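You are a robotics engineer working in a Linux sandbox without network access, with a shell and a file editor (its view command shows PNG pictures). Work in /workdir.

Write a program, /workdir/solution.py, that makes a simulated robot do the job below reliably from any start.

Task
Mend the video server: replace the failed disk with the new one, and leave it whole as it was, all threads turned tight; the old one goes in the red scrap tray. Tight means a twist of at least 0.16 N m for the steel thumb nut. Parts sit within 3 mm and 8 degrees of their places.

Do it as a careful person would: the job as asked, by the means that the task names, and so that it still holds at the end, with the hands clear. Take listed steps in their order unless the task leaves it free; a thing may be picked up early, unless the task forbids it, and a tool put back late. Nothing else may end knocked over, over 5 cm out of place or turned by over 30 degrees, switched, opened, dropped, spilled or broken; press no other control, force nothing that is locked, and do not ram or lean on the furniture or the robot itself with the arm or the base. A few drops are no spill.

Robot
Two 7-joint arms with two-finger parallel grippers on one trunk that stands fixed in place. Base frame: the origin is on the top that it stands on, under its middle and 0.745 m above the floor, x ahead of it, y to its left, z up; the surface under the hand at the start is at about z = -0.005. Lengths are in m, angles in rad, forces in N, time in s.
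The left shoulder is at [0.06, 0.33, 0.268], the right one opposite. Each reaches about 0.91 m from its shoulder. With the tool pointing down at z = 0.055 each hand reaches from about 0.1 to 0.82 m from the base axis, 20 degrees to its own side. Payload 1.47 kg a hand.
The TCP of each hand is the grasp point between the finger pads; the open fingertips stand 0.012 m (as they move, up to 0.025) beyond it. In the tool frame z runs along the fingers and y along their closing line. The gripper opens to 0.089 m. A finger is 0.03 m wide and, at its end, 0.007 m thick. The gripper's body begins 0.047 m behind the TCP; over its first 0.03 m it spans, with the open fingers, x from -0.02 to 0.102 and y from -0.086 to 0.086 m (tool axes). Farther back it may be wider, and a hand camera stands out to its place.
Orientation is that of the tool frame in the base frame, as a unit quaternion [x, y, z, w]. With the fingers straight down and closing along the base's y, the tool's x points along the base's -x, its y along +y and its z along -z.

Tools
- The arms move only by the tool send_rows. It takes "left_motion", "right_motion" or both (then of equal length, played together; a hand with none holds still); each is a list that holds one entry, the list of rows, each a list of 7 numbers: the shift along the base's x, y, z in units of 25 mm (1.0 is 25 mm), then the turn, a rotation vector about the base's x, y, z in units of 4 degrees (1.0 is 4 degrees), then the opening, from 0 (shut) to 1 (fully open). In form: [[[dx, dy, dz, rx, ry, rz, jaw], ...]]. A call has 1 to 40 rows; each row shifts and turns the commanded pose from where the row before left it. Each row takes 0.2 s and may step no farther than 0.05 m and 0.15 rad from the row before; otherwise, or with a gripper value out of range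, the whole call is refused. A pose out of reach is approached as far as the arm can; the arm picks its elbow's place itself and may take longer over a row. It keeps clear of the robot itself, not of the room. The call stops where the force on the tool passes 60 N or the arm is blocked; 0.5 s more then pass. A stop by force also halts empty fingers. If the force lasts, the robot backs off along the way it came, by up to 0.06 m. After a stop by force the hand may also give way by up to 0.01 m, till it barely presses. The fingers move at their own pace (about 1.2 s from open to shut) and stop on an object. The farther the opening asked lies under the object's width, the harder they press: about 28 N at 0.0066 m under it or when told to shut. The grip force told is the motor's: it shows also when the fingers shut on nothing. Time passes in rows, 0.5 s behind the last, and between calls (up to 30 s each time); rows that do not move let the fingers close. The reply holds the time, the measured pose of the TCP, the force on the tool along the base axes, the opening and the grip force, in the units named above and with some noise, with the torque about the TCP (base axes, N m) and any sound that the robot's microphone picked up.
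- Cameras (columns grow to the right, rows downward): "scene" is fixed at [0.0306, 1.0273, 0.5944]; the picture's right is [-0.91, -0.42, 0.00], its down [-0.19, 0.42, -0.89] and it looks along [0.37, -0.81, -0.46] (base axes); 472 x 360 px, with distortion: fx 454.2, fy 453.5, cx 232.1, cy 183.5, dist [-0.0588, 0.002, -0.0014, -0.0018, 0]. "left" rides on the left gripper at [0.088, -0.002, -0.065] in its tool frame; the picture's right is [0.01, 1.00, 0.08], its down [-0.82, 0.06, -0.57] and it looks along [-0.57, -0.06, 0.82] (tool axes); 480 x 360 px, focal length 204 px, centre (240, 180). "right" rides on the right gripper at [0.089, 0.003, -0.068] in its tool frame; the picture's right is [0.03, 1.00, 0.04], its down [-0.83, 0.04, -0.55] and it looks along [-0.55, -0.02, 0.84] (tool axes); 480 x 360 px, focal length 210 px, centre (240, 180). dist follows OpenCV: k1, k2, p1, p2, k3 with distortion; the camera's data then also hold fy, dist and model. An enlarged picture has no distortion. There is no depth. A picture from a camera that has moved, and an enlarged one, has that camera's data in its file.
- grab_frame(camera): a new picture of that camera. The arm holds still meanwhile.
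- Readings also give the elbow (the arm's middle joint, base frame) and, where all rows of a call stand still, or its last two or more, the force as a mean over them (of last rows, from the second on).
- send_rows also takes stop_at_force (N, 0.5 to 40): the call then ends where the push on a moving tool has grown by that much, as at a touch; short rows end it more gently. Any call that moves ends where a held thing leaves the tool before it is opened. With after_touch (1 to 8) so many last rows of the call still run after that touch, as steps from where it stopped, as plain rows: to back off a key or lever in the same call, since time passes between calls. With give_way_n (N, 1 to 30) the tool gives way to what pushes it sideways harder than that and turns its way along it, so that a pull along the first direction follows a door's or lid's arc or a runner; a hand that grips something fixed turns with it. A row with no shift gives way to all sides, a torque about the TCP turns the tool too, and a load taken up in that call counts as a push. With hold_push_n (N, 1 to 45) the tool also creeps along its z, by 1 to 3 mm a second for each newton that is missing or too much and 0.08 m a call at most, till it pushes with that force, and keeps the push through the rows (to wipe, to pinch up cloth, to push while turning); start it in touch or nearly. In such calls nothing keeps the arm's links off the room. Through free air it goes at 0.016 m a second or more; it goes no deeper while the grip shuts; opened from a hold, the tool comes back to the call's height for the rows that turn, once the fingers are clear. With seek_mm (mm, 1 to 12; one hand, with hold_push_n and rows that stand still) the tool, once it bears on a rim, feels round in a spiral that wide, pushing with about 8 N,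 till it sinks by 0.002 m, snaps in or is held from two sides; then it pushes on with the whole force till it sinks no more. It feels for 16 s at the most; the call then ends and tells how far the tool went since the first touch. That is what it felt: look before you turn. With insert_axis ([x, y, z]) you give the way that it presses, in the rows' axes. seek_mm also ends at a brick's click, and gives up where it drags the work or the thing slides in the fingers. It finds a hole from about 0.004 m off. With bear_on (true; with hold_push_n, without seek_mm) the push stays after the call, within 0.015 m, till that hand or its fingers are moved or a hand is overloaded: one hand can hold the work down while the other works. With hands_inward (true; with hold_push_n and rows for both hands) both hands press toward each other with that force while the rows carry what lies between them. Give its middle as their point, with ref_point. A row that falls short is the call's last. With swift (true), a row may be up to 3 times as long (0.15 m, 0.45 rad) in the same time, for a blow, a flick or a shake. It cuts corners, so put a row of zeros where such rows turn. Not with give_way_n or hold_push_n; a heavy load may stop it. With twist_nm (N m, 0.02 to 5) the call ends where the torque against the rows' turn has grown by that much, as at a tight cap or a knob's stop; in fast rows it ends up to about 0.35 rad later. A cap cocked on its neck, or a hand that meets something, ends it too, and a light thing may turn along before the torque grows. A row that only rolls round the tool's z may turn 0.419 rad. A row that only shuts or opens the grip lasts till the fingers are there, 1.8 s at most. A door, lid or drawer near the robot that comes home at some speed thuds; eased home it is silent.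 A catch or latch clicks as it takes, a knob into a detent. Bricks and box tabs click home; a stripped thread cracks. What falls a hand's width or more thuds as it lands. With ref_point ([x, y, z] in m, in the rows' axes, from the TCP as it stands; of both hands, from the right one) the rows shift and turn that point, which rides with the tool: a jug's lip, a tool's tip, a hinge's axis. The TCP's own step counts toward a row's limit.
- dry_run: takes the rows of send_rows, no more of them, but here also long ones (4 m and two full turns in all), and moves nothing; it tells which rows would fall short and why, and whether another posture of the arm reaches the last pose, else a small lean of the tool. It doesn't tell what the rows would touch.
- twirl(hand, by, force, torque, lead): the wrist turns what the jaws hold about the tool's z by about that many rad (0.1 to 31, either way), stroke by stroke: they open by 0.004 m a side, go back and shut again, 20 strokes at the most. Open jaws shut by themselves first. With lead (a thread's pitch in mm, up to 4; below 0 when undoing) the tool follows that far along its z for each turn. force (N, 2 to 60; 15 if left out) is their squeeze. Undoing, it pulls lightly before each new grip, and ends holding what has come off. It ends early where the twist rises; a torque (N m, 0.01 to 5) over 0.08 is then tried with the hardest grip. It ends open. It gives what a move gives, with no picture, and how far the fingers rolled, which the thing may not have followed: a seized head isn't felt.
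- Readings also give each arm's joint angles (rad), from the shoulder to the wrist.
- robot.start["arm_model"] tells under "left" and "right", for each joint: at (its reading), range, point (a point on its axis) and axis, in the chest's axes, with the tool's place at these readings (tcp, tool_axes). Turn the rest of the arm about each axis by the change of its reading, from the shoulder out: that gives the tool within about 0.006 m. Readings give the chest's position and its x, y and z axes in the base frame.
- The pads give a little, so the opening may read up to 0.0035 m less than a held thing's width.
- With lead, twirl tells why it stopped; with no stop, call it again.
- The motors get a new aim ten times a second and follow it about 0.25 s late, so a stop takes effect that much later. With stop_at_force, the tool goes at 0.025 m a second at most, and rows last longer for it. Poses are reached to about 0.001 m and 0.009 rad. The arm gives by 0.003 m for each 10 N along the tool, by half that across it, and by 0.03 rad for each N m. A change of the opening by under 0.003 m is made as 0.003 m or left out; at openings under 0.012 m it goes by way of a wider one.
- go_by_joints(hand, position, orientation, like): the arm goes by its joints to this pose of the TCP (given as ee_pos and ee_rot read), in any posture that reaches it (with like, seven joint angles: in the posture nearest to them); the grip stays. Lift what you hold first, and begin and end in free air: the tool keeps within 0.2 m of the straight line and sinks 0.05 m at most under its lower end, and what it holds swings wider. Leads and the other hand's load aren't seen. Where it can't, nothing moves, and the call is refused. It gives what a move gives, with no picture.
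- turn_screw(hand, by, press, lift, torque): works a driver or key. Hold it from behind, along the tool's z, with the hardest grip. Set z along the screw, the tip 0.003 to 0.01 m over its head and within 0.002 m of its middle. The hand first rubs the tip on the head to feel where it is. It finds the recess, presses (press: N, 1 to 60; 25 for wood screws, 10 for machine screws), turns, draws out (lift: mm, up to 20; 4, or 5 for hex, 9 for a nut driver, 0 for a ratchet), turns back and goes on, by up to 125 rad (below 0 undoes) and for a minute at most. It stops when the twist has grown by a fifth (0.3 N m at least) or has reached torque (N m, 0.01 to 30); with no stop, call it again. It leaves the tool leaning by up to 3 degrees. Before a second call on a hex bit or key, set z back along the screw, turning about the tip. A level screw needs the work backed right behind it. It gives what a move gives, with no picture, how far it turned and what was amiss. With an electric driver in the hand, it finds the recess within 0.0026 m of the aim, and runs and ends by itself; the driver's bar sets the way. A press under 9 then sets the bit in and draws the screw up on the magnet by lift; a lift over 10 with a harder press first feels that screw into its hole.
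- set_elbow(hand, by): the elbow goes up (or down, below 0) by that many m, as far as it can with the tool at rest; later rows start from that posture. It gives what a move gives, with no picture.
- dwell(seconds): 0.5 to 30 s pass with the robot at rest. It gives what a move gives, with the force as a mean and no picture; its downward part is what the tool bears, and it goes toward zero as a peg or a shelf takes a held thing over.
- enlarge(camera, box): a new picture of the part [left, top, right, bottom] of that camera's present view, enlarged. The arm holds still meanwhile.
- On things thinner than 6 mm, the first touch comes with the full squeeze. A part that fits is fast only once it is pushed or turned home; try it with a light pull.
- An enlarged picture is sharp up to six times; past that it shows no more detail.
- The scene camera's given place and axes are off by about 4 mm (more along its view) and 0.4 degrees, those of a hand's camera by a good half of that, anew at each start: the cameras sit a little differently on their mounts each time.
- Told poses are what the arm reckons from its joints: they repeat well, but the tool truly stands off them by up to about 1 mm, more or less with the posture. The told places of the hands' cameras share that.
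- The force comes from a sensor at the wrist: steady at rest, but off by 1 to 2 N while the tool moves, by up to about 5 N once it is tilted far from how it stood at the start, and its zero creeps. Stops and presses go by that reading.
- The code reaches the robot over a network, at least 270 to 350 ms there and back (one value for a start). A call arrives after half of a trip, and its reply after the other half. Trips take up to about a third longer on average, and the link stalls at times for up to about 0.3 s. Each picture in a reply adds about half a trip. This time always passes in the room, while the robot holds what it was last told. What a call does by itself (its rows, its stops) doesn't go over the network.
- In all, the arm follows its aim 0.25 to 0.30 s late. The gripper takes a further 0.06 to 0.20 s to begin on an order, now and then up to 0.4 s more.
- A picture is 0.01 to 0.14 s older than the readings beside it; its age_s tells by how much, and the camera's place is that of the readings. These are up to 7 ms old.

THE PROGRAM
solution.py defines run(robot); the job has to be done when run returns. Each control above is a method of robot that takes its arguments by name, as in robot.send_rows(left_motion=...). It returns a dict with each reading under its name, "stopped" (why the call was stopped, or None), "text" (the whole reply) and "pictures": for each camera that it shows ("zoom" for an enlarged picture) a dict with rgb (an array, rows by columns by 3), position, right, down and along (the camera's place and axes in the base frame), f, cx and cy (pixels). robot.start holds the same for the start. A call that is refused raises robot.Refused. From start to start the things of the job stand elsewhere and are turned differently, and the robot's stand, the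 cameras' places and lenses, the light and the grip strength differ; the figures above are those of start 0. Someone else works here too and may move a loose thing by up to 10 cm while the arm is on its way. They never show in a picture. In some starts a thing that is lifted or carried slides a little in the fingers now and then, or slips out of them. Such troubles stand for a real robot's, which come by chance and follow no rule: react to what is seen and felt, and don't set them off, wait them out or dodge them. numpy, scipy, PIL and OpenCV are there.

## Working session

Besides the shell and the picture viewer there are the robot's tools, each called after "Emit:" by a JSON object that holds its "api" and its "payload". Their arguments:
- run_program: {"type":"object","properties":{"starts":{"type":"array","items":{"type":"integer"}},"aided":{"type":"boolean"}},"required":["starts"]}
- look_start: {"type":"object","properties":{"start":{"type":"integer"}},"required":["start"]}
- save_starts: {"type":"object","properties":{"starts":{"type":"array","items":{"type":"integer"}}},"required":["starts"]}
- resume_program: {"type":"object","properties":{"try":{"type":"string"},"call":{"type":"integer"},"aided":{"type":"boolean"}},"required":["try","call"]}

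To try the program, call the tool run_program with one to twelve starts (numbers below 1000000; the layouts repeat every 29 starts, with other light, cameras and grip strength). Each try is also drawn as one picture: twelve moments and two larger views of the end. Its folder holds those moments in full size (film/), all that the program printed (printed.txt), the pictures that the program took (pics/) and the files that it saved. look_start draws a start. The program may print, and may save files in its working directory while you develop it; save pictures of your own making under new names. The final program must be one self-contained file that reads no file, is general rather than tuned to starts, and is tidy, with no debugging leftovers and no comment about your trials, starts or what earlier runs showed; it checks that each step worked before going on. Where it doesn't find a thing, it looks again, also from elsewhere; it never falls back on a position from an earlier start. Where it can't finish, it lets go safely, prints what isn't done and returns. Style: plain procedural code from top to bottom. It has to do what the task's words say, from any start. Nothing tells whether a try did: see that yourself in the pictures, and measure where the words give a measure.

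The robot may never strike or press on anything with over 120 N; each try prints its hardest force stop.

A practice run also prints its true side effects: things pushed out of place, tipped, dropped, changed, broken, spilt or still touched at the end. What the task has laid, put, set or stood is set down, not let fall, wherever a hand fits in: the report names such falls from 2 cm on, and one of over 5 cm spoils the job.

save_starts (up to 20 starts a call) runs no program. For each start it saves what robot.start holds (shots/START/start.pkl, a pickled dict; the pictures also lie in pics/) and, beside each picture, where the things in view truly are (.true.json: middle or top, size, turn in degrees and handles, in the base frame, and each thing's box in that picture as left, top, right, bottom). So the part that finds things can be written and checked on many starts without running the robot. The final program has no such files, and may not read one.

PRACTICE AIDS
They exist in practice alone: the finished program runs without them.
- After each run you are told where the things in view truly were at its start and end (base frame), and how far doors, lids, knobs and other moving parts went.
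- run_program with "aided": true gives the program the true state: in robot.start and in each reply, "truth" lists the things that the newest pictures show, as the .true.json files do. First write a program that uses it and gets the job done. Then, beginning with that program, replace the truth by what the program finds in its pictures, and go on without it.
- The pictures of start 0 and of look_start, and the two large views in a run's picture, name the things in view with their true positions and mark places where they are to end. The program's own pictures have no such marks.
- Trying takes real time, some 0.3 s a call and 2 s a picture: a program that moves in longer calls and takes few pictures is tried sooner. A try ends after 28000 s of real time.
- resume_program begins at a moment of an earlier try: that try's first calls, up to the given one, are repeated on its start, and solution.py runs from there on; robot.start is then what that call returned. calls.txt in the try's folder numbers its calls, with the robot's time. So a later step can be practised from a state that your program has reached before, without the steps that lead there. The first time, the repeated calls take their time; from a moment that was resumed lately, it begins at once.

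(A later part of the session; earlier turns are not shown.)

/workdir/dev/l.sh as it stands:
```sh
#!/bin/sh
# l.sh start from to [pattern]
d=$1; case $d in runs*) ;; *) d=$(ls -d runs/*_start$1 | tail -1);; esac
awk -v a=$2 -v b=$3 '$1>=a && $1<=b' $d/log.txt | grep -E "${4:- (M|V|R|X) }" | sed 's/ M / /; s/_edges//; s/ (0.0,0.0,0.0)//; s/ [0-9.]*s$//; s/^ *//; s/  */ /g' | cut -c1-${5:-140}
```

```bash
cd /workdir; grep -h probe runs/019*/log.txt | cut -c1-200; for s in 9 10 14; do echo == $s; n=$(grep TROUBLE runs/019_start$s/log.txt | awk '{print $1}'); sh dev/l.sh $s $((n-3)) $n ' M ' 120; done; echo == 5; sh dev/l.sh 5 139 145; for s in 8 12 14; do echo == $s nuts;  grep -E 'TRUTH steel|heard|left the' runs/019_start$s/log.txt | awk '$1>60' | sed 's/TRUTH steel thumb nut//' | awk '{k=$3 $4 $5; if(!(k in S)){S[k]=1; print}}' | cut -c1-150 | sed 's/  */ /g' | tail -12; done
```

```text
246  629 R probe -1 [(0.4, -0.34), (1.0, -0.09), (1.8, -0.44), (2.6, -0.35), (3.3, -0.28), (4.0, 0.09), (4.6, -0.32), (5.4, -0.37), (6.0, -0.03), (7.0, -0.16)]
309  781 R probe 1 [(-0.2, 0.17), (-0.8, 0.38), (-1.4, 0.29), (-2.0, 0.3), (-2.5, 0.36), (-3.2, 0.39), (-3.8, 0.36), (-4.7, 0.4), (-5.5, 0.41), (-5.9, 0.28)]
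247  651 R probe -1 [(0.2, -0.18), (1.2, -0.18), (1.8, -0.15), (2.6, -0.15), (3.2, -0.17), (4.2, -0.12), (4.7, -0.13), (5.1, -0.11), (6.3, -0.14), (6.8, -0.12)]
242  629 R probe -1 [(0.2, -0.26), (1.2, -0.21), (1.5, -0.21), (2.5, -0.26), (3.0, -0.22), (3.9, -0.14), (4.4, -0.24), (5.4, -0.11), (5.9, -0.14), (6.6, -0.14)]
305  782 R probe 1 [(-0.2, 0.24), (-0.9, 0.19), (-1.8, 0.17), (-2.3, 0.21), (-3.1, 0.17), (-3.9, 0.19), (-4.4, 0.17), (-5.3, 0.16), (-5.9, 0.18), (-6.7, 0.1)]
== 9
96 278 l lower<grasp (357.7,70.4,216.2) (101.3,-0.0,0.5) F(0.2,0.0,-0.2) T0.01 w36.3 
97 279 l set_jaw<grasp (357.7,70.4,216.1) (101.3,-0.0,0.5) F(-0.5,-0.3,-0.1) T0.01 w13.9 
98 282 l lifts_free<grasp_lid (357.1,70.7,230.3) (101.3,-0.0,0.5) F(0.2,0.2,-3.3) T0.01 w13.9 
99 283 l move<rise (357.8,70.5,255.8) (101.3,-0.1,0.4) F(0.1,0.0,-0.1) T0.00 w0.0 stopped in row 1 (left hand): the held
== 10
121 356 r strain<scrap_failed_disk (371.3,102.9,186.6) (188.3,0.1,0.1) F(0.9,3.1,-15.5) T-0.02 w12.0 
122 357 r strain<scrap_failed_disk (371.3,102.9,186.6) (188.3,0.1,0.1) F(1.8,5.9,-21.3) T-0.01 w12.0 
123 358 r strain<scrap_failed_disk (372.2,104.9,200.2) (188.4,0.1,0.4) F(0.2,-1.9,-4.6) T0.09 w12.0 heard: pop
124 360 r move<rise (371.4,105.7,292.3) (188.4,0.2,-0.1) F(0.5,-0.1,-0.3) T0.01 w0.0 stopped in row 5 (right hand): the 
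== 14
185 494 l lower<grasp (288.7,36.3,216.8) (252.5,-0.5,0.2) F(0.1,-0.1,-0.4) T0.00 w36.0 
186 496 l set_jaw<grasp (288.8,36.3,217.0) (252.6,-0.5,0.2) F(0.3,0.0,-0.2) T0.00 w23.6 
188 498 l move<rise (288.3,36.0,254.8) (252.6,-0.5,0.2) F(0.3,0.3,-0.3) T0.00 w0.0 stopped in row 2 (left hand): the hel
== 5
139 408 r move<travel (391.0,105.4,389.7) (356.4,0.3,-0.2) F(-0.3,0.6,-7.4) T0.00 w12.0 
140 408 V partial (392.7,123.1,188.0) d(1.2,-0.6,0.0) (-3.3,0.0,0.0) (0.67,0.45,0.39,0.38)
141 408 V held_disk (389.9,105.4,361.4) d(-1.1,0.0,-0.3) (-3.3,-0.5,-0.6) (0.83,0.83,0.82,0.31)
142 411 r move<bring (393.1,105.2,364.1) (356.4,1.0,0.1) F(-0.4,0.3,-7.3) T0.00 w12.0 
143 418 r lower<land (391.4,105.5,216.6) (356.4,1.3,-0.0) F(-1.8,1.3,-10.1) T-0.06 w12.0 STOP 9 
144 419 r land<fit_new_disk (391.6,105.4,218.2) (356.4,1.3,-0.0) F(-4.7,0.4,-5.9) T0.01 w12.0 
144 419 X TROUBLE the new disk did not go into its bay
== 8 nuts
 70 186 [0.421, 0.182, 0.205] -6.0 0
 70 186 [0.375, 0.031, 0.205] -96.0 0
 95 282 [0.422, 0.182, 0.205] -6.0 0
 95 282 [0.347, 0.068, 0.205] -114.0 0
 98 289 M l set_jaw<grasp (383.8,115.4,215.0) (84.3,-0.1,-0.2) F(3.6,-0.4,0.0) T-0.34 w14.0 heard: thud
108 327 [0.427, 0.46, 0.02] -18.0 0
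108 327 [0.195, -0.025, 0.011] 174.0 90
123 357 M r strain<scrap_failed_disk (386.5,107.2,194.7) (173.9,0.0,0.0) F(-0.5,-0.3,-5.0) T-0.02 w12.1 heard: pop
150 427 M r strain<fit_new_disk (384.5,106.4,187.4) (353.7,-0.8,0.6) F(-5.7,-6.9,21.6) T-0.03 w12.1 heard: snap
178 485 [0.43, 0.18, 0.245] -18.0 0
185 499 [0.431, 0.178, 0.205] -19.0 0
== 12 nuts
 71 194 [0.356, 0.205, 0.205] -98.0 0
 71 194 [0.352, 0.048, 0.205] -80.0 0
 95 283 [0.315, 0.076, 0.205] 12.0 0
108 327 [0.355, 0.485, 0.02] -98.0 0
108 327 [0.315, 0.355, 0.02] 12.0 0
123 356 M r strain<scrap_failed_disk (340.3,124.3,195.9) (190.4,0.2,0.0) F(-0.2,0.2,-5.2) T0.00 w12.1 heard: pop
148 423 M r strain<fit_new_disk (338.3,123.3,186.5) (370.6,0.1,0.4) F(-7.3,-6.5,16.9) T-0.12 w12.1 heard: snap
176 481 [0.357, 0.205, 0.244] -98.0 0
176 481 [0.315, 0.075, 0.244] 12.0 0
181 492 M l set_jaw<let_go (337.4,130.5,213.7) (100.5,0.7,-0.2) F(0.8,0.2,1.7) T0.00 w23.8 heard: thud
184 499 [0.362, 0.197, 0.205] -127.0 0
184 499 [0.068, -0.007, 0.007] -134.0 0
== 14 nuts
 68 186 [0.37, 0.145, 0.199] -8.0 0
 68 186 [0.316, -0.004, 0.199] -99.0 0
 92 277 [0.289, 0.036, 0.199] -9.0 0
105 321 [0.374, 0.424, 0.013] -7.0 0
105 321 [0.293, 0.315, 0.013] -8.0 0
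122 350 M r strain<scrap_failed_disk (329.4,71.7,193.2) (170.8,0.2,-0.2) F(0.3,-0.2,-9.5) T0.02 w12.1 heard: pop
146 414 M r strain<fit_new_disk (327.2,71.4,187.3) (350.5,0.1,-0.1) F(-4.4,-4.4,8.4) T0.14 w12.1 heard: snap
174 473 [0.37, 0.145, 0.237] -8.0 0
174 473 [0.288, 0.036, 0.237] -9.0 0
181 488 [0.371, 0.145, 0.199] -8.0 0
188 498 M l move<rise (288.3,36.0,254.8) (252.6,-0.5,0.2) F(0.3,0.3,-0.3) T0.00 w0.0 stopped in row 2 (left hand): the held thing left the tool; the 
190 500 [0.289, 0.035, 0.199] -2.0 0
```

```bash
cd /workdir && cat src/a_head.py src/b_geom.py src/c_vision.py
```

```text
"""Replace the failed disk of the video server.

The left hand works the two thumb nuts and the lid, the right hand swaps the disks.
Parts are found by fitting their edges to the hand cameras' pictures.
Lengths are in m, angles in degrees, forces in N. A pose is (position, rotation matrix).
"""
from functools import partial
from types import SimpleNamespace

import cv2
import numpy as np
from scipy.spatial.transform import Rotation

LEFT, RIGHT = "left", "right"
UP = np.array([0.0, 0.0, 1.0])

# Robot
SHOULDER = {LEFT: np.array([0.06, 0.33, 0.268]), RIGHT: np.array([0.06, -0.33, 0.268])}
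TOOL_DOWN = np.diag([-1.0, 1.0, -1.0])
JAW_OPEN = 0.089
TIP = 0.0245            # fingertips beyond the TCP, jaws less than half open
SWING = 125.0           # of the wrist, either way from the middle of its range
TABLE = -0.005          # in the base frame, until the true level is felt

# Server: x runs from its front to its back, y along its studs
LID_SIZE = (0.135, 0.212, 0.003)
HANDLE_SIZE = (0.014, 0.069, 0.021)
LID_LEVEL = 0.188       # top of the closed lid over the board
BOARD_THICK = 0.010
STUD_Y = 0.094
STUD_HIGH = 0.011       # over the closed lid
BAY_Y = (0.054, 0.018, -0.018, -0.054)
DISK_SUNK = 0.029       # top face of a seated disk under the top of the closed lid
SPARE_LEVEL = 0.147     # top face of the new disk in its holder
TRAY_FLOOR, TRAY_RIM = 0.004, 0.034

# Disk: its arrow points along -x
DISK_SIZE = (0.104, 0.026, 0.147)
TAB_SIZE = (0.039, 0.012, 0.022)
ARROW = [(-0.0458, 0.0, 0.0), (-0.0312, -0.0073, 0.0), (-0.0312, 0.0073, 0.0)]

# Thumb nut: a knurled wheel on a narrower collar
NUT_RADIUS, NUT_HIGH, WHEEL_HIGH = 0.0118, 0.016, 0.011
BORE_RADIUS, COLLAR_RADIUS = 0.0033, 0.007
PITCH = 0.001
TIGHT = 0.25            # N m
THREAD = 0.006          # travel from the start of the thread to the seat

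# Heights of the TCP; levels count from the top of the board under the server
NUT_GRIP = 0.013        # over a nut's top
LID_GRIP = 0.028        # over the lid's top
DISK_GRIP = 0.028       # over a disk's top face
CLEAR = 0.255           # passes over the closed server
HIGH = 0.39             # passes over the open server with a disk

# Freedoms of a fit, as rows of (shift, spin)
SLIDE, SHIFT, FREE = np.eye(6)[:2], np.eye(6)[:3], np.eye(6)
SLIDE_SPIN, SHIFT_SPIN = np.eye(6)[[0, 1, 5]], np.eye(6)[[0, 1, 2, 5]]


# ---------------------------------------------------------------- geometry

def unit(vectors):
    return vectors / (np.linalg.norm(vectors, axis=-1, keepdims=True) + 1e-12)


def wrap(angle, period=360.0):
    return (angle + period / 2) % period - period / 2


def turned(yaw, pitch=0.0, roll=0.0):
    return Rotation.from_euler("ZYX", [yaw, pitch, roll], degrees=True).as_matrix()


def angles_of(turn):
    return Rotation.from_matrix(turn).as_euler("ZYX", degrees=True)


def heading(vector):
    return np.degrees(np.arctan2(vector[1], vector[0]))


def at_level(point, z):
    return np.array([point[0], point[1], z])


def apart(a, b):
    """Distance seen from above."""
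    return np.hypot(a[0] - b[0], a[1] - b[1])


def point_of(pose, x=0.0, y=0.0, z=0.0):
    return pose[0] + pose[1] @ (x, y, z)


# ---------------------------------------------------------------- edge models
# A model gives, for an eye in the part's own frame, rows of (point, direction) on its visible edges.

def line_edges(start, end, count):
    start, end = np.array(start, float), np.array(end, float)
    points = start + np.linspace(0.08, 0.92, count)[:, None] * (end - start)
    return np.hstack([points, np.tile(unit(end - start), (count, 1))])


def ring_edges(centre, radius, count, middle=0.0, span=2 * np.pi):
    angle = middle + ((np.arange(count) + 0.5) / count - 0.5) * span
    cos, sin, nil = np.cos(angle), np.sin(angle), np.zeros(count)
    return np.hstack([centre + radius * np.c_[cos, sin, nil], np.c_[-sin, cos, nil]])


def box_edges(size, top, eye, gap):
    half = np.array(size) / 2
    centre = np.array([0.0, 0.0, top - half[2]])
    parts = []
    for i, j, k in ((0, 1, 2), (1, 2, 0), (2, 0, 1)):
        for side_j in (-1, 1):
            for side_k in (-1, 1):
                seen = side_j * (eye - centre)[j] > half[j] or side_k * (eye - centre)[k] > half[k]
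                if seen and size[i] > gap:
                    middle, reach = centre.copy(), np.zeros(3)
                    middle[[j, k]] += side_j * half[j], side_k * half[k]
                    reach[i] = half[i]
                    parts.append(line_edges(middle - reach, middle + reach, int(size[i] / gap) + 1))
    return np.vstack(parts)


def flank_edges(radius, low, high, eye, count):
    side = radius * unit(np.cross(UP, eye))
    return np.vstack([line_edges(s + low * UP, s + high * UP, count) for s in (side, -side)])


def nut_top_edges(eye):
    return np.vstack([ring_edges(0.0, NUT_RADIUS, 28), ring_edges(0.0, BORE_RADIUS, 20)])


def stud_edges(eye):
    toward = np.arctan2(eye[1], eye[0])
    return np.vstack([ring_edges(0.0, 0.0019, 10),
                      flank_edges(0.003, -0.010, -0.002, eye, 8),
                      ring_edges(-0.0015 * UP, 0.003, 8, toward + np.pi, np.pi)])


def lid_edges(eye):
    parts = [box_edges(LID_SIZE[:2] + (0.0,), 0.0, eye, 0.012), box_edges(HANDLE_SIZE, HANDLE_SIZE[2], eye, 0.008)]
    return np.vstack(parts + [ring_edges(np.array([0.0, y, 0.0]), 0.0041, 12) for y in (STUD_Y, -STUD_Y)])


def closed_server_edges(eye):
    parts = [box_edges(LID_SIZE[:2] + (0.0,), 0.0, eye, 0.012), box_edges(HANDLE_SIZE, HANDLE_SIZE[2], eye, 0.012)]
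    return np.vstack(parts + [ring_edges(np.array([0.0, y, NUT_HIGH]), NUT_RADIUS, 10) for y in (STUD_Y, -STUD_Y)])


def arrow_edges(eye):
    return np.vstack([line_edges(ARROW[i - 1], ARROW[i], 8) for i in range(3)])


def disk_top_edges(eye):
    return np.vstack([box_edges(DISK_SIZE[:2] + (0.0,), 0.0, eye, 0.008),
                      box_edges(TAB_SIZE, TAB_SIZE[2], eye, 0.008), arrow_edges(eye)])


def held_disk_edges(eye):
    edges = np.vstack([box_edges(DISK_SIZE, 0.0, eye, 0.002), box_edges(TAB_SIZE, TAB_SIZE[2], eye, 0.004)])
    upright = np.abs(edges[:, 5]) > 0.5
    return edges[(np.sign(eye[0]) * edges[:, 0] > 0.019) & (~upright | (np.arange(len(edges)) % 4 == 0))]


def open_server_edges(eye, bays=BAY_Y):
    disks = [disk_top_edges(eye - (0, y, -DISK_SUNK)) + (0, y, -DISK_SUNK, 0, 0, 0) for y in bays]
    return np.vstack([box_edges(LID_SIZE[:2] + (0.0,), -LID_SIZE[2], eye, 0.008)] + [disk[::2] for disk in disks])


def make_part(name, model, radius, period, least):
    """A part looks the same after a turn by its period, and counts as seen from the least support on."""
    return SimpleNamespace(name=name, model=model, radius=radius, period=period, least=least)


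CLOSED_SERVER = make_part("server", closed_server_edges, 0.125, 180, 0.48)
OPEN_SERVER = make_part("server", open_server_edges, 0.125, 360, 0.45)
LID = make_part("lid", lid_edges, 0.125, 180, 0.45)
DISK = make_part("disk", disk_top_edges, 0.055, 360, 0.5)
HELD_DISK = make_part("disk", held_disk_edges, 0.09, 180, 0.45)
NUT = make_part("nut", nut_top_edges, NUT_RADIUS, 0, 0.5)
STUD = make_part("stud", stud_edges, 0.008, 0, 0.5)


# ---------------------------------------------------------------- pictures

def camera_axes(cam):
    return np.array([cam["right"], cam["down"], cam["along"]])


def project(cam, points):
    local = (points - cam["position"]) @ camera_axes(cam).T
    return local[..., :2] / np.maximum(local[..., 2:], 1e-3) * cam["f"] + (cam["cx"], cam["cy"])


def on_level(cam, pixels, z):
    """Where the rays through these pixels meet the level z."""
    flat = (np.asarray(pixels, float) - (cam["cx"], cam["cy"])) / cam["f"]
    rays = flat @ camera_axes(cam)[:2] + cam["along"]
    return cam["position"] + rays * (z - cam["position"][2]) / np.minimum(rays[..., 2:], -1e-3)


def edge_field(cam, blur):
    """Per pixel: the doubled direction of the colour gradient as (cos, sin), and its strength."""
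    fields = cam.setdefault("fields", {})
    if blur not in fields:
        smooth = cv2.GaussianBlur(16 * np.sqrt(cam["rgb"].astype(np.float32) + 8), (0, 0), blur)
        gx = cv2.Sobel(smooth, cv2.CV_32F, 1, 0, scale=blur / 8)
        gy = cv2.Sobel(smooth, cv2.CV_32F, 0, 1, scale=blur / 8)
        xx, yy, xy = (gx * gx).mean(2), (gy * gy).mean(2), (gx * gy).mean(2)
        power = xx + yy + 1e-6
        fields[blur] = np.dstack([(xx - yy) / power, 2 * xy / power, np.sqrt(power)])
    return fields[blur]


def edge_response(field, u, v, du, dv):
    """How well the picture's edges at (u, v) run along (du, dv), from -1 to 1, and how strong they are."""
    got = cv2.remap(field, (u - 0.5).astype(np.float32), (v - 0.5).astype(np.float32), cv2.INTER_LINEAR)
    agree = ((dv * dv - du * du) * got[..., 0] - 2 * du * dv * got[..., 1]) / (du * du + dv * dv + 1e-9)
    return agree, got[..., 2]


def edge_scores(cam, model, spots, turn, blur):
    """The support, from -1 to 1, for the model standing at each of the spots."""
    edges = model((cam["position"] - spots.mean(0)) @ turn)
    axes = camera_axes(cam)
    points = (axes @ turn @ edges[:, :3].T).astype(np.float32)
    along = (axes @ turn @ edges[:, 3:].T).astype(np.float32)
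    origins = ((spots - cam["position"]) @ axes.T).astype(np.float32)
    scores = []
    for part in np.array_split(origins, len(origins) // 1000 + 1):
        depth = np.maximum(part[:, 2:] + points[2], 1e-3)
        x, y = (part[:, :1] + points[0]) / depth, (part[:, 1:2] + points[1]) / depth
        agree, strength = edge_response(edge_field(cam, blur), x * cam["f"] + cam["cx"], y * cam["f"] + cam["cy"],
                                        along[0] - x * along[2], along[1] - y * along[2])
        scores.append((agree * strength / (strength + 2.0)).mean(1))
    return np.concatenate(scores)


def refine(cams, model, pose, freedoms, span):
    """Pull the model onto the edges within about span pixels. Freedoms are rows of (shift, spin).

    Gives the pose and its support."""
    position, turn = pose
    freedoms = np.array(freedoms, float)
    taps = np.linspace(-2.5, 2.5, 31)
    window = np.exp(-taps ** 2 / 2)
    for width in np.geomspace(max(span, 1.2), 1.2, 10):
        rows, gaps = [0.5 * np.eye(len(freedoms))], [np.zeros(len(freedoms))]
        for cam in cams:
            edges = model((cam["position"] - position) @ turn)
            arms = edges[:, :3] @ turn.T
            at = project(cam, position + arms)
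            run_uv = unit(project(cam, position + arms + 1e-4 * edges[:, 3:] @ turn.T) - at)
            normal = np.c_[-run_uv[:, 1], run_uv[:, 0]]
            agree, strength = edge_response(edge_field(cam, 1.0), at[:, :1] + normal[:, :1] * taps * width,
                                            at[:, 1:] + normal[:, 1:] * taps * width, run_uv[:, :1], run_uv[:, 1:])
            mass = window * (strength * np.clip(agree, 0, 1) ** 2) ** 2
            level = np.sqrt(mass.sum(1) / window.sum())
            weight = level / (level + 2.0)
            slopes = [((project(cam, position + arms + 1e-5 * (f[:3] + np.cross(f[3:], arms))) - at) * normal).sum(1)
                      for f in freedoms]
            rows.append(1e5 * np.array(slopes).T * weight[:, None])
            gaps.append(weight * width * (mass @ taps) / (mass.sum(1) + 1e-6))
        step = np.linalg.lstsq(np.vstack(rows), np.concatenate(gaps), rcond=None)[0] @ freedoms
        position, turn = position + step[:3], Rotation.from_rotvec(step[3:]).as_matrix() @ turn
    return (position, turn), np.mean([edge_scores(cam, model, position[None], turn, 1.0)[0] for cam in cams])


def match(cam, model, centre, reach, step, turns, freedoms, keep=4):
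    """Search a level square about centre. Gives the refined best places as (pose, support), best first."""
    grid = np.arange(-round(reach / step), round(reach / step) + 1) * step
    spots = centre + np.array([(x, y, 0.0) for x in grid for y in grid])
    pixels = cam["f"] * step / np.linalg.norm(centre - cam["position"])
    blur = float(np.clip(round(0.6 * pixels), 1, 5))
    scores = np.array([edge_scores(cam, model, spots, turn, blur) for turn in turns])
    found = []
    for _ in range(keep):
        which, where = np.unravel_index(np.argmax(scores), scores.shape)
        found.append(refine([cam], model, (spots[where], turns[which]), freedoms, 1.5 * blur))
        scores[max(which - 3, 0):which + 4, np.linalg.norm(spots - spots[where], axis=1) < 3.5 * step] = -1
    return sorted(found, key=lambda item: -item[1])
```

```bash
cd /workdir && cat src/d_arm.py src/e_find.py
```

```text
# ---------------------------------------------------------------- arms
# An arm's turn is that of its hand: x away from the camera, y the closing line, z toward the wrist.
# Its aim (commanded) and its place (measured) are (x, y, z, yaw, pitch, roll).

class Trouble(Exception):
    """A step did not work."""


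def make_arm(robot, name):
    arm = SimpleNamespace(robot=robot, name=name, side=1 if name == LEFT else -1, jaw=JAW_OPEN, holds=None,
                          board=TABLE + BOARD_THICK, camera_fix=np.zeros(3))
    read(arm, robot.start)
    arm.aim = arm.place.copy()
    cam = robot.start["pictures"][name]
    arm.mount = dict(cam, position=(cam["position"] - arm.board * UP - arm.position) @ arm.turn,
                     **{axis: cam[axis] @ arm.turn for axis in ("right", "down", "along")})
    return arm


def read(arm, reply):
    arm.position = reply[arm.name + "_ee_pos"] - arm.board * UP
    arm.turn = Rotation.from_quat(reply[arm.name + "_ee_rot"]).as_matrix() @ TOOL_DOWN
    arm.place = np.r_[arm.position, angles_of(arm.turn)]
    yaw = yaw_for(arm, arm.position, arm.side * np.degrees(reply[arm.name + "_joint angles"][6]))
    arm.place[3] = yaw + wrap(arm.place[3] - yaw)
    arm.force = np.array(reply[arm.name + "_wrist_force"])
    arm.twist = reply[arm.name + "_ft_torque"][2]
    arm.width = reply[arm.name + "_grip_width"]
    arm.stopped, arm.text = reply["stopped"], reply["text"]


def yaw_for(arm, spot, wrist):
    """The hand's yaw at a spot with the wrist so far from the middle of its range."""
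    return heading(spot - SHOULDER[arm.name]) + 180 + wrist


def wrist_angle(arm, spot, yaw):
    return wrap(yaw - yaw_for(arm, spot, 0))


def easy_yaw(arm, spot, yaw):
    return yaw_for(arm, spot, np.clip(wrist_angle(arm, spot, yaw), -SWING, SWING))


def step(jaw, shift=(0, 0, 0), yaw=0):
    return [*shift, yaw, 0, 0, jaw]


def play(arm, steps, **options):
    """Run steps of 0.2 s, each a change of the aim and an opening of the jaws."""
    steps = np.array(steps, float)
    aims = np.cumsum(np.vstack([arm.aim, steps[:, :6]]), axis=0)
    turns = Rotation.from_euler("ZYX", aims[:, 3:], degrees=True)
    spins = (turns[1:] * turns[:-1].inv()).as_rotvec(degrees=True)
    rows = np.c_[np.diff(aims[:, :3].round(4), axis=0) / 0.025, spins / 4, steps[:, 6] / JAW_OPEN]
    for part in np.array_split(rows, np.ceil(len(rows) / 40)):
        read(arm, arm.robot.send_rows(**{arm.name + "_motion": [part.tolist()]}, **options))
        if arm.stopped:
            break
    cut_short = steps[:, :6].any(axis=0) & bool(arm.stopped)
    arm.aim, arm.jaw = np.where(cut_short, arm.place, aims[-1]), steps[-1, 6]
    if arm.holds and arm.width < 0.005:
        lost, arm.holds = arm.holds, None
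        raise Trouble(f"the {lost} slipped out of the fingers")


def move(arm, position, angles=None, jaw=None, speed=0.2):
    """Go straight to a pose through free air, turning the way that the wrist's range allows."""
    goal = np.r_[position, arm.aim[3:] if angles is None else angles]
    if angles is not None:
        goal[3] = yaw_for(arm, position, wrist_angle(arm, position, goal[3]))
    for _ in range(3):
        change = goal - arm.aim
        count = int(max(np.linalg.norm(change[:3]) / (0.2 * speed), np.abs(change[3:]).sum() / 8)) + 1
        play(arm, [[*change / count, arm.jaw if jaw is None else jaw]] * count)
        error = arm.place - arm.aim
        astray = np.abs(error) > (0.0015, 0.0015, 0.0015, 1, 1, 1)
        arm.aim += np.where(astray, error, 0.2 * error * (1, 1, 1, 1, 0, 0))
        if arm.stopped:
            break
        if not astray.any():
            return
    raise Trouble(f"the {arm.name} hand did not get where it was sent")


def set_jaw(arm, jaw):
    play(arm, [step(jaw)])


def rise(arm, level, speed=0.15):
    if level > arm.aim[2] + 0.002:
        move(arm, at_level(arm.aim, level), speed=speed)


def travel(arm, position, yaw, jaw=None, speed=0.2):
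    """Go to a spot, over the top of the server if it is not close by."""
    if apart(position, arm.position) > 0.03 or abs(wrap(yaw - arm.aim[3])) > 20:
        rise(arm, CLEAR)
        if position[2] < CLEAR - 0.005:
            move(arm, at_level(position, CLEAR), (yaw, 0, 0), jaw, speed)
    move(arm, position, (yaw, 0, 0), jaw, speed)
    if jaw and abs(arm.width - jaw) > 0.003:
        set_jaw(arm, jaw)


def park(arm):
    spot = np.array([0.32, 0.07 + arm.side * 0.41, 0.33])
    travel(arm, spot, easy_yaw(arm, spot, -90 * arm.side))


def lower(arm, level, beyond=0.0, force=5.0):
    """Go down to a level, and slowly at most so far beyond it. Tells whether the hand met something."""
    way = max(arm.aim[2] - level + beyond, 0.001)
    slow = min(way, beyond + 0.004)
    steps = []
    for length, most in ((way - slow, 0.02), (slow, 0.0015)):
        count = int(np.ceil(length / most))
        steps += [step(arm.jaw, -length / count * UP) for _ in range(count)]
    play(arm, steps, stop_at_force=force)
    return bool(arm.stopped)


def land(arm, level, doubt, force=4.0):
    """Go down until the hand or its load bears lightly. Tells whether the TCP is then within doubt of the level."""
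    if not lower(arm, level + doubt, 2 * doubt + 0.0005 * force + 0.003, force):
        return False
    play(arm, [step(arm.jaw, -0.0015 * UP)])
    return abs(arm.position[2] - level) < doubt


def feel_level(arm, level, doubt):
    """Touch what lies under the fingers at about this level. Gives its true level."""
    start = arm.aim[2]
    if arm.width > 0.002:
        set_jaw(arm, 0)
    if not land(arm, level + TIP, doubt, force=3.0):
        raise Trouble("the fingers did not feel a surface where it should be")
    felt = arm.position[2] - TIP
    rise(arm, start)
    return felt


def grasp(arm, name, spot, yaw, width, opening):
    travel(arm, spot + 0.026 * UP, yaw, opening)
    if lower(arm, spot[2]):
        raise Trouble(f"the fingers met something on the way to the {name}")
    arm.tare, arm.taken_at = arm.force, arm.aim.copy()
    set_jaw(arm, 0)
    if abs(arm.width - width) > 0.002:
        set_jaw(arm, opening)
        raise Trouble(f"the fingers did not close on the {name}")
    arm.holds = name


def let_go(arm):
    arm.holds = None
    set_jaw(arm, min(arm.width + 0.01, JAW_OPEN))


def set_down(arm, level):
    if not land(arm, level, 0.012):
        raise Trouble(f"the {arm.holds} did not come to stand where it should")
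    let_go(arm)


def lifts_free(arm, height, force):
    count = round(height / 0.0015)
    play(arm, [step(0, height / count * UP)] * count, stop_at_force=force)
    return not arm.stopped


def sideways_ease(arm):
    """The shift that takes most of the sideways push off the hand."""
    return 0.0002 * at_level(arm.force - arm.tare, 0)


def strain(arm, way, limit, sound):
    """Pull (way 1) or push (way -1) straight, harder and harder. Tells whether the sound came before the limit."""
    start = arm.position[2]
    for _ in range(16):
        play(arm, [step(0, sideways_ease(arm) + way * 0.003 * UP)])
        heard = sound in arm.text
        if heard or abs(arm.force[2] - arm.tare[2]) > limit or abs(arm.position[2] - start) > 0.012:
            break
    if way < 0 or not heard:
        play(arm, [step(0, (arm.position - arm.aim[:3]) / 3)] * 3)
    return heard


def bring(arm, held, goal):
    """Move the hand so that the thing now at the pose held comes to the pose goal."""
    swing = goal[1] @ held[1].T
    move(arm, goal[0] + swing @ (arm.position - held[0]), angles_of(swing @ arm.turn), speed=0.05)


def picture(arm, centre=None, radius=np.inf):
    """A picture from the hand's camera, enlarged to the ball about centre if that is given."""
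    size = np.array(arm.mount["rgb"].shape[1::-1])
    local = np.zeros(3) if centre is None else (centre - arm.position) @ arm.turn - arm.camera_fix
    depth = max((local - arm.mount["position"]) @ arm.mount["along"], 1e-3)
    share = max(2 * arm.mount["f"] * radius / depth / size[1], 1 / 6)
    if share < 0.9:
        half = share * size / 2
        middle = np.clip(project(arm.mount, local), half, size - half)
        box = [int(round(value)) for value in (*(middle - half), *(middle + half))]
        cam = arm.robot.enlarge(camera=arm.name, box=box)["pictures"]["zoom"]
    else:
        cam = arm.robot.grab_frame(camera=arm.name)["pictures"][arm.name]
    return dict(cam, position=cam["position"] + arm.turn @ arm.camera_fix - arm.board * UP)


# ---------------------------------------------------------------- finding things

def candidates(cam, part, guess, reach, swing, freedoms=None):
    """The poses at which a picture shows the part within reach and swing of the guess, best first."""
    step = min(3.5 * np.linalg.norm(guess[0] - cam["position"]) / cam["f"], part.radius / 7)
    turn_step = 1.3 * np.degrees(step / part.radius)
    count = round(min(swing, part.period / 2) / turn_step)
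    turns = [turned(turn_step * i) @ guess[1] for i in range(-count, count + 1)]
    if freedoms is None:
        freedoms = SLIDE_SPIN if part.period else SLIDE
    found = match(cam, part.model, guess[0], reach, step, turns, freedoms)
    return [pose for pose, support in found if support > part.least]


def sight(arm, part, guess, reach=0.012, swing=6, freedoms=None):
    """The part's pose near the guess as seen from where the hand is, or None."""
    cam = picture(arm, guess[0], part.radius + reach)
    return next(iter(candidates(cam, part, guess, reach, swing, freedoms)), None)


def must_sight(arm, part, guess, **options):
    pose = sight(arm, part, guess, **options)
    if pose is None:
        raise Trouble(f"the {part.name} is not to be seen where it should be")
    return pose


def views(arm, around):
    """Pictures of the place about a spot, from one vantage after another, each with the spot it is aimed at."""
    for shift, yaw in (((0, 0, 0), 0), ((0, 0, 0), 180), ((0, 0.12, 0), 0), ((0, -0.12, 0), 0), ((0.12, 0, 0), 0)):
        spot = np.array([max(around[0], 0.34), around[1], 0.365]) + shift
        travel(arm, spot, easy_yaw(arm, spot, yaw), JAW_OPEN)
        yield picture(arm), at_level(spot, around[2])


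def survey(arm, part, guess, swing=180):
    for cam, centre in views(arm, guess[0]):
        for pose in candidates(cam, part, (centre, guess[1]), 0.18, swing, SHIFT_SPIN):
            return at_level(pose[0], guess[0][2]), pose[1]
    raise Trouble(f"the {part.name} was not found")


def find(arm, part, guess, yaw):
    """Measure the pose of a large part from close above; look round for it if it has gone."""
    for _ in range(3):
        look = easy_yaw(arm, guess[0], yaw)
        travel(arm, point_of((guess[0], turned(look)), -0.03, 0, 0.1), look, JAW_OPEN)
        pose = sight(arm, part, guess, reach=0.02)
        if pose is not None:
            return pose
        guess = survey(arm, part, guess, swing=45)
    raise Trouble(f"the {part.name} was not found")


def colour_at(cam, points):
    pixels = (project(cam, points) - 0.5).astype(np.float32)
    return cv2.remap(cam["rgb"], pixels[..., 0], pixels[..., 1], cv2.INTER_LINEAR).astype(float)


def tab_warmth(cam, disk):
    """Near 1 for a red tab, near -1 for a blue one."""
    points = [[point_of(disk, x, y, TAB_SIZE[2]) for x in np.linspace(-0.014, 0.014, 9)] for y in (-0.002, 0, 0.002)]
    red, _, blue = np.median(colour_at(cam, np.array(points)), axis=(0, 1))
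    return (red - blue) / (max(red, blue) + 10)


def tray_in(cam, centre, reach):
    """The pose of the red tray within reach of centre, its x along the long side, or None."""
    step = 0.003
    grid = np.arange(-reach, reach, step)
    offsets = np.dstack([*np.meshgrid(grid, grid), np.zeros((len(grid), len(grid)))])
    red, green, blue = colour_at(cam, at_level(centre, TRAY_RIM) + offsets).transpose(2, 0, 1)
    mask = (red > 1.6 * np.maximum(green, blue) + 10) & (np.linalg.norm(offsets, axis=2) < reach)
    mask = cv2.morphologyEx(mask.astype(np.uint8), cv2.MORPH_OPEN, np.ones((3, 3)))
    _, labels = cv2.connectedComponents(cv2.dilate(mask, np.ones((9, 9))))
    sizes = np.bincount(labels[mask > 0], minlength=1)
    if sizes.max() * step ** 2 < 0.008:
        return None
    corners = cv2.boxPoints(cv2.minAreaRect(offsets[(labels == sizes.argmax()) & (mask > 0)][:, :2].astype(np.float32)))
    short, long = sorted((corners[1] - corners[0], corners[2] - corners[1]), key=np.linalg.norm)
    if not (0.09 < np.linalg.norm(short) < 0.21 and 0.15 < np.linalg.norm(long) < 0.31):
        return None
    return at_level(centre[:2] + corners.mean(0), TRAY_FLOOR), turned(wrap(heading(long), 180))


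def find_tray(arm, around):
    for _ in range(3):
        tray = next(filter(None, (tray_in(cam, centre, 0.32) for cam, centre in views(arm, around))), None)
        if tray is None:
            break
        if apart(tray[0], around) < 0.04:
            return tray
        around = tray[0]
    raise Trouble("the red tray was not found")


def find_spare(arm, server):
    around = at_level(point_of(server, y=-0.2), SPARE_LEVEL)
    for cam, centre in views(arm, around):
        for pose in candidates(cam, DISK, (centre, np.eye(3)), 0.09, 180, SHIFT_SPIN):
            if apart(pose[0], server[0]) > 0.1 and tab_warmth(cam, pose) < -0.2:
                return pose
    raise Trouble("the new disk was not found")


def line_of_sight(arm, nut, yaw, ahead, reach):
    """Look at a nut's top. Gives (across, value) such that across @ top = value for a top on the line of sight."""
    travel(arm, at_level(point_of((nut, turned(yaw)), ahead), CLEAR), yaw, 0.05)
    cam = picture(arm, nut, NUT_RADIUS + reach)
    found = candidates(cam, NUT, (nut, np.eye(3)), reach, 0, SHIFT)
    if not found:
        raise Trouble("no nut is to be seen on the stud")
    ray = unit(found[0][0] - cam["position"])
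    across = np.eye(3) - np.outer(ray, ray)
    return across, across @ cam["position"]


def solve(equations, tolerance):
    rows, values = np.vstack([row for row, _ in equations]), np.hstack([value for _, value in equations])
    solved = np.linalg.lstsq(rows, values, rcond=None)[0]
    if np.abs(rows @ solved - values).max() > tolerance:
        raise Trouble("the views of the nut do not agree")
    return solved


def calibrate(arm, scene):
    """Learn how the hand's camera truly sits from several views of one nut, and the true levels by touch."""
    scene.server = survey(arm, CLOSED_SERVER, scene.server, swing=45)
    nut = point_of(scene.server, 0, arm.side * STUD_Y, NUT_HIGH)
    lines, equations = [], []
    for wrist, ahead in ((SWING, 0), (0, 0), (-SWING, 0.06), (-SWING, 0)):
        across, value = line_of_sight(arm, nut, yaw_for(arm, nut, -arm.side * wrist), ahead, 0.024)
        lines.append((across, value))
        equations.append((np.hstack([across, -across @ arm.turn]), value))
    nut = solve(lines, 0.012)
    move(arm, at_level(nut, CLEAR))
    top = feel_level(arm, nut[2], 0.012)
    solved = solve(equations + [(np.eye(6)[2], top)], 0.001)
    move(arm, at_level(point_of((solved[:3], scene.server[1]), 0.03, -arm.side * 0.035), CLEAR))
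    error = feel_level(arm, top - NUT_HIGH, THREAD) - LID_LEVEL
    arm.camera_fix += solved[3:]
    arm.board += error
    for levels in (arm.position, arm.place, arm.aim):
        levels[2] -= error
```

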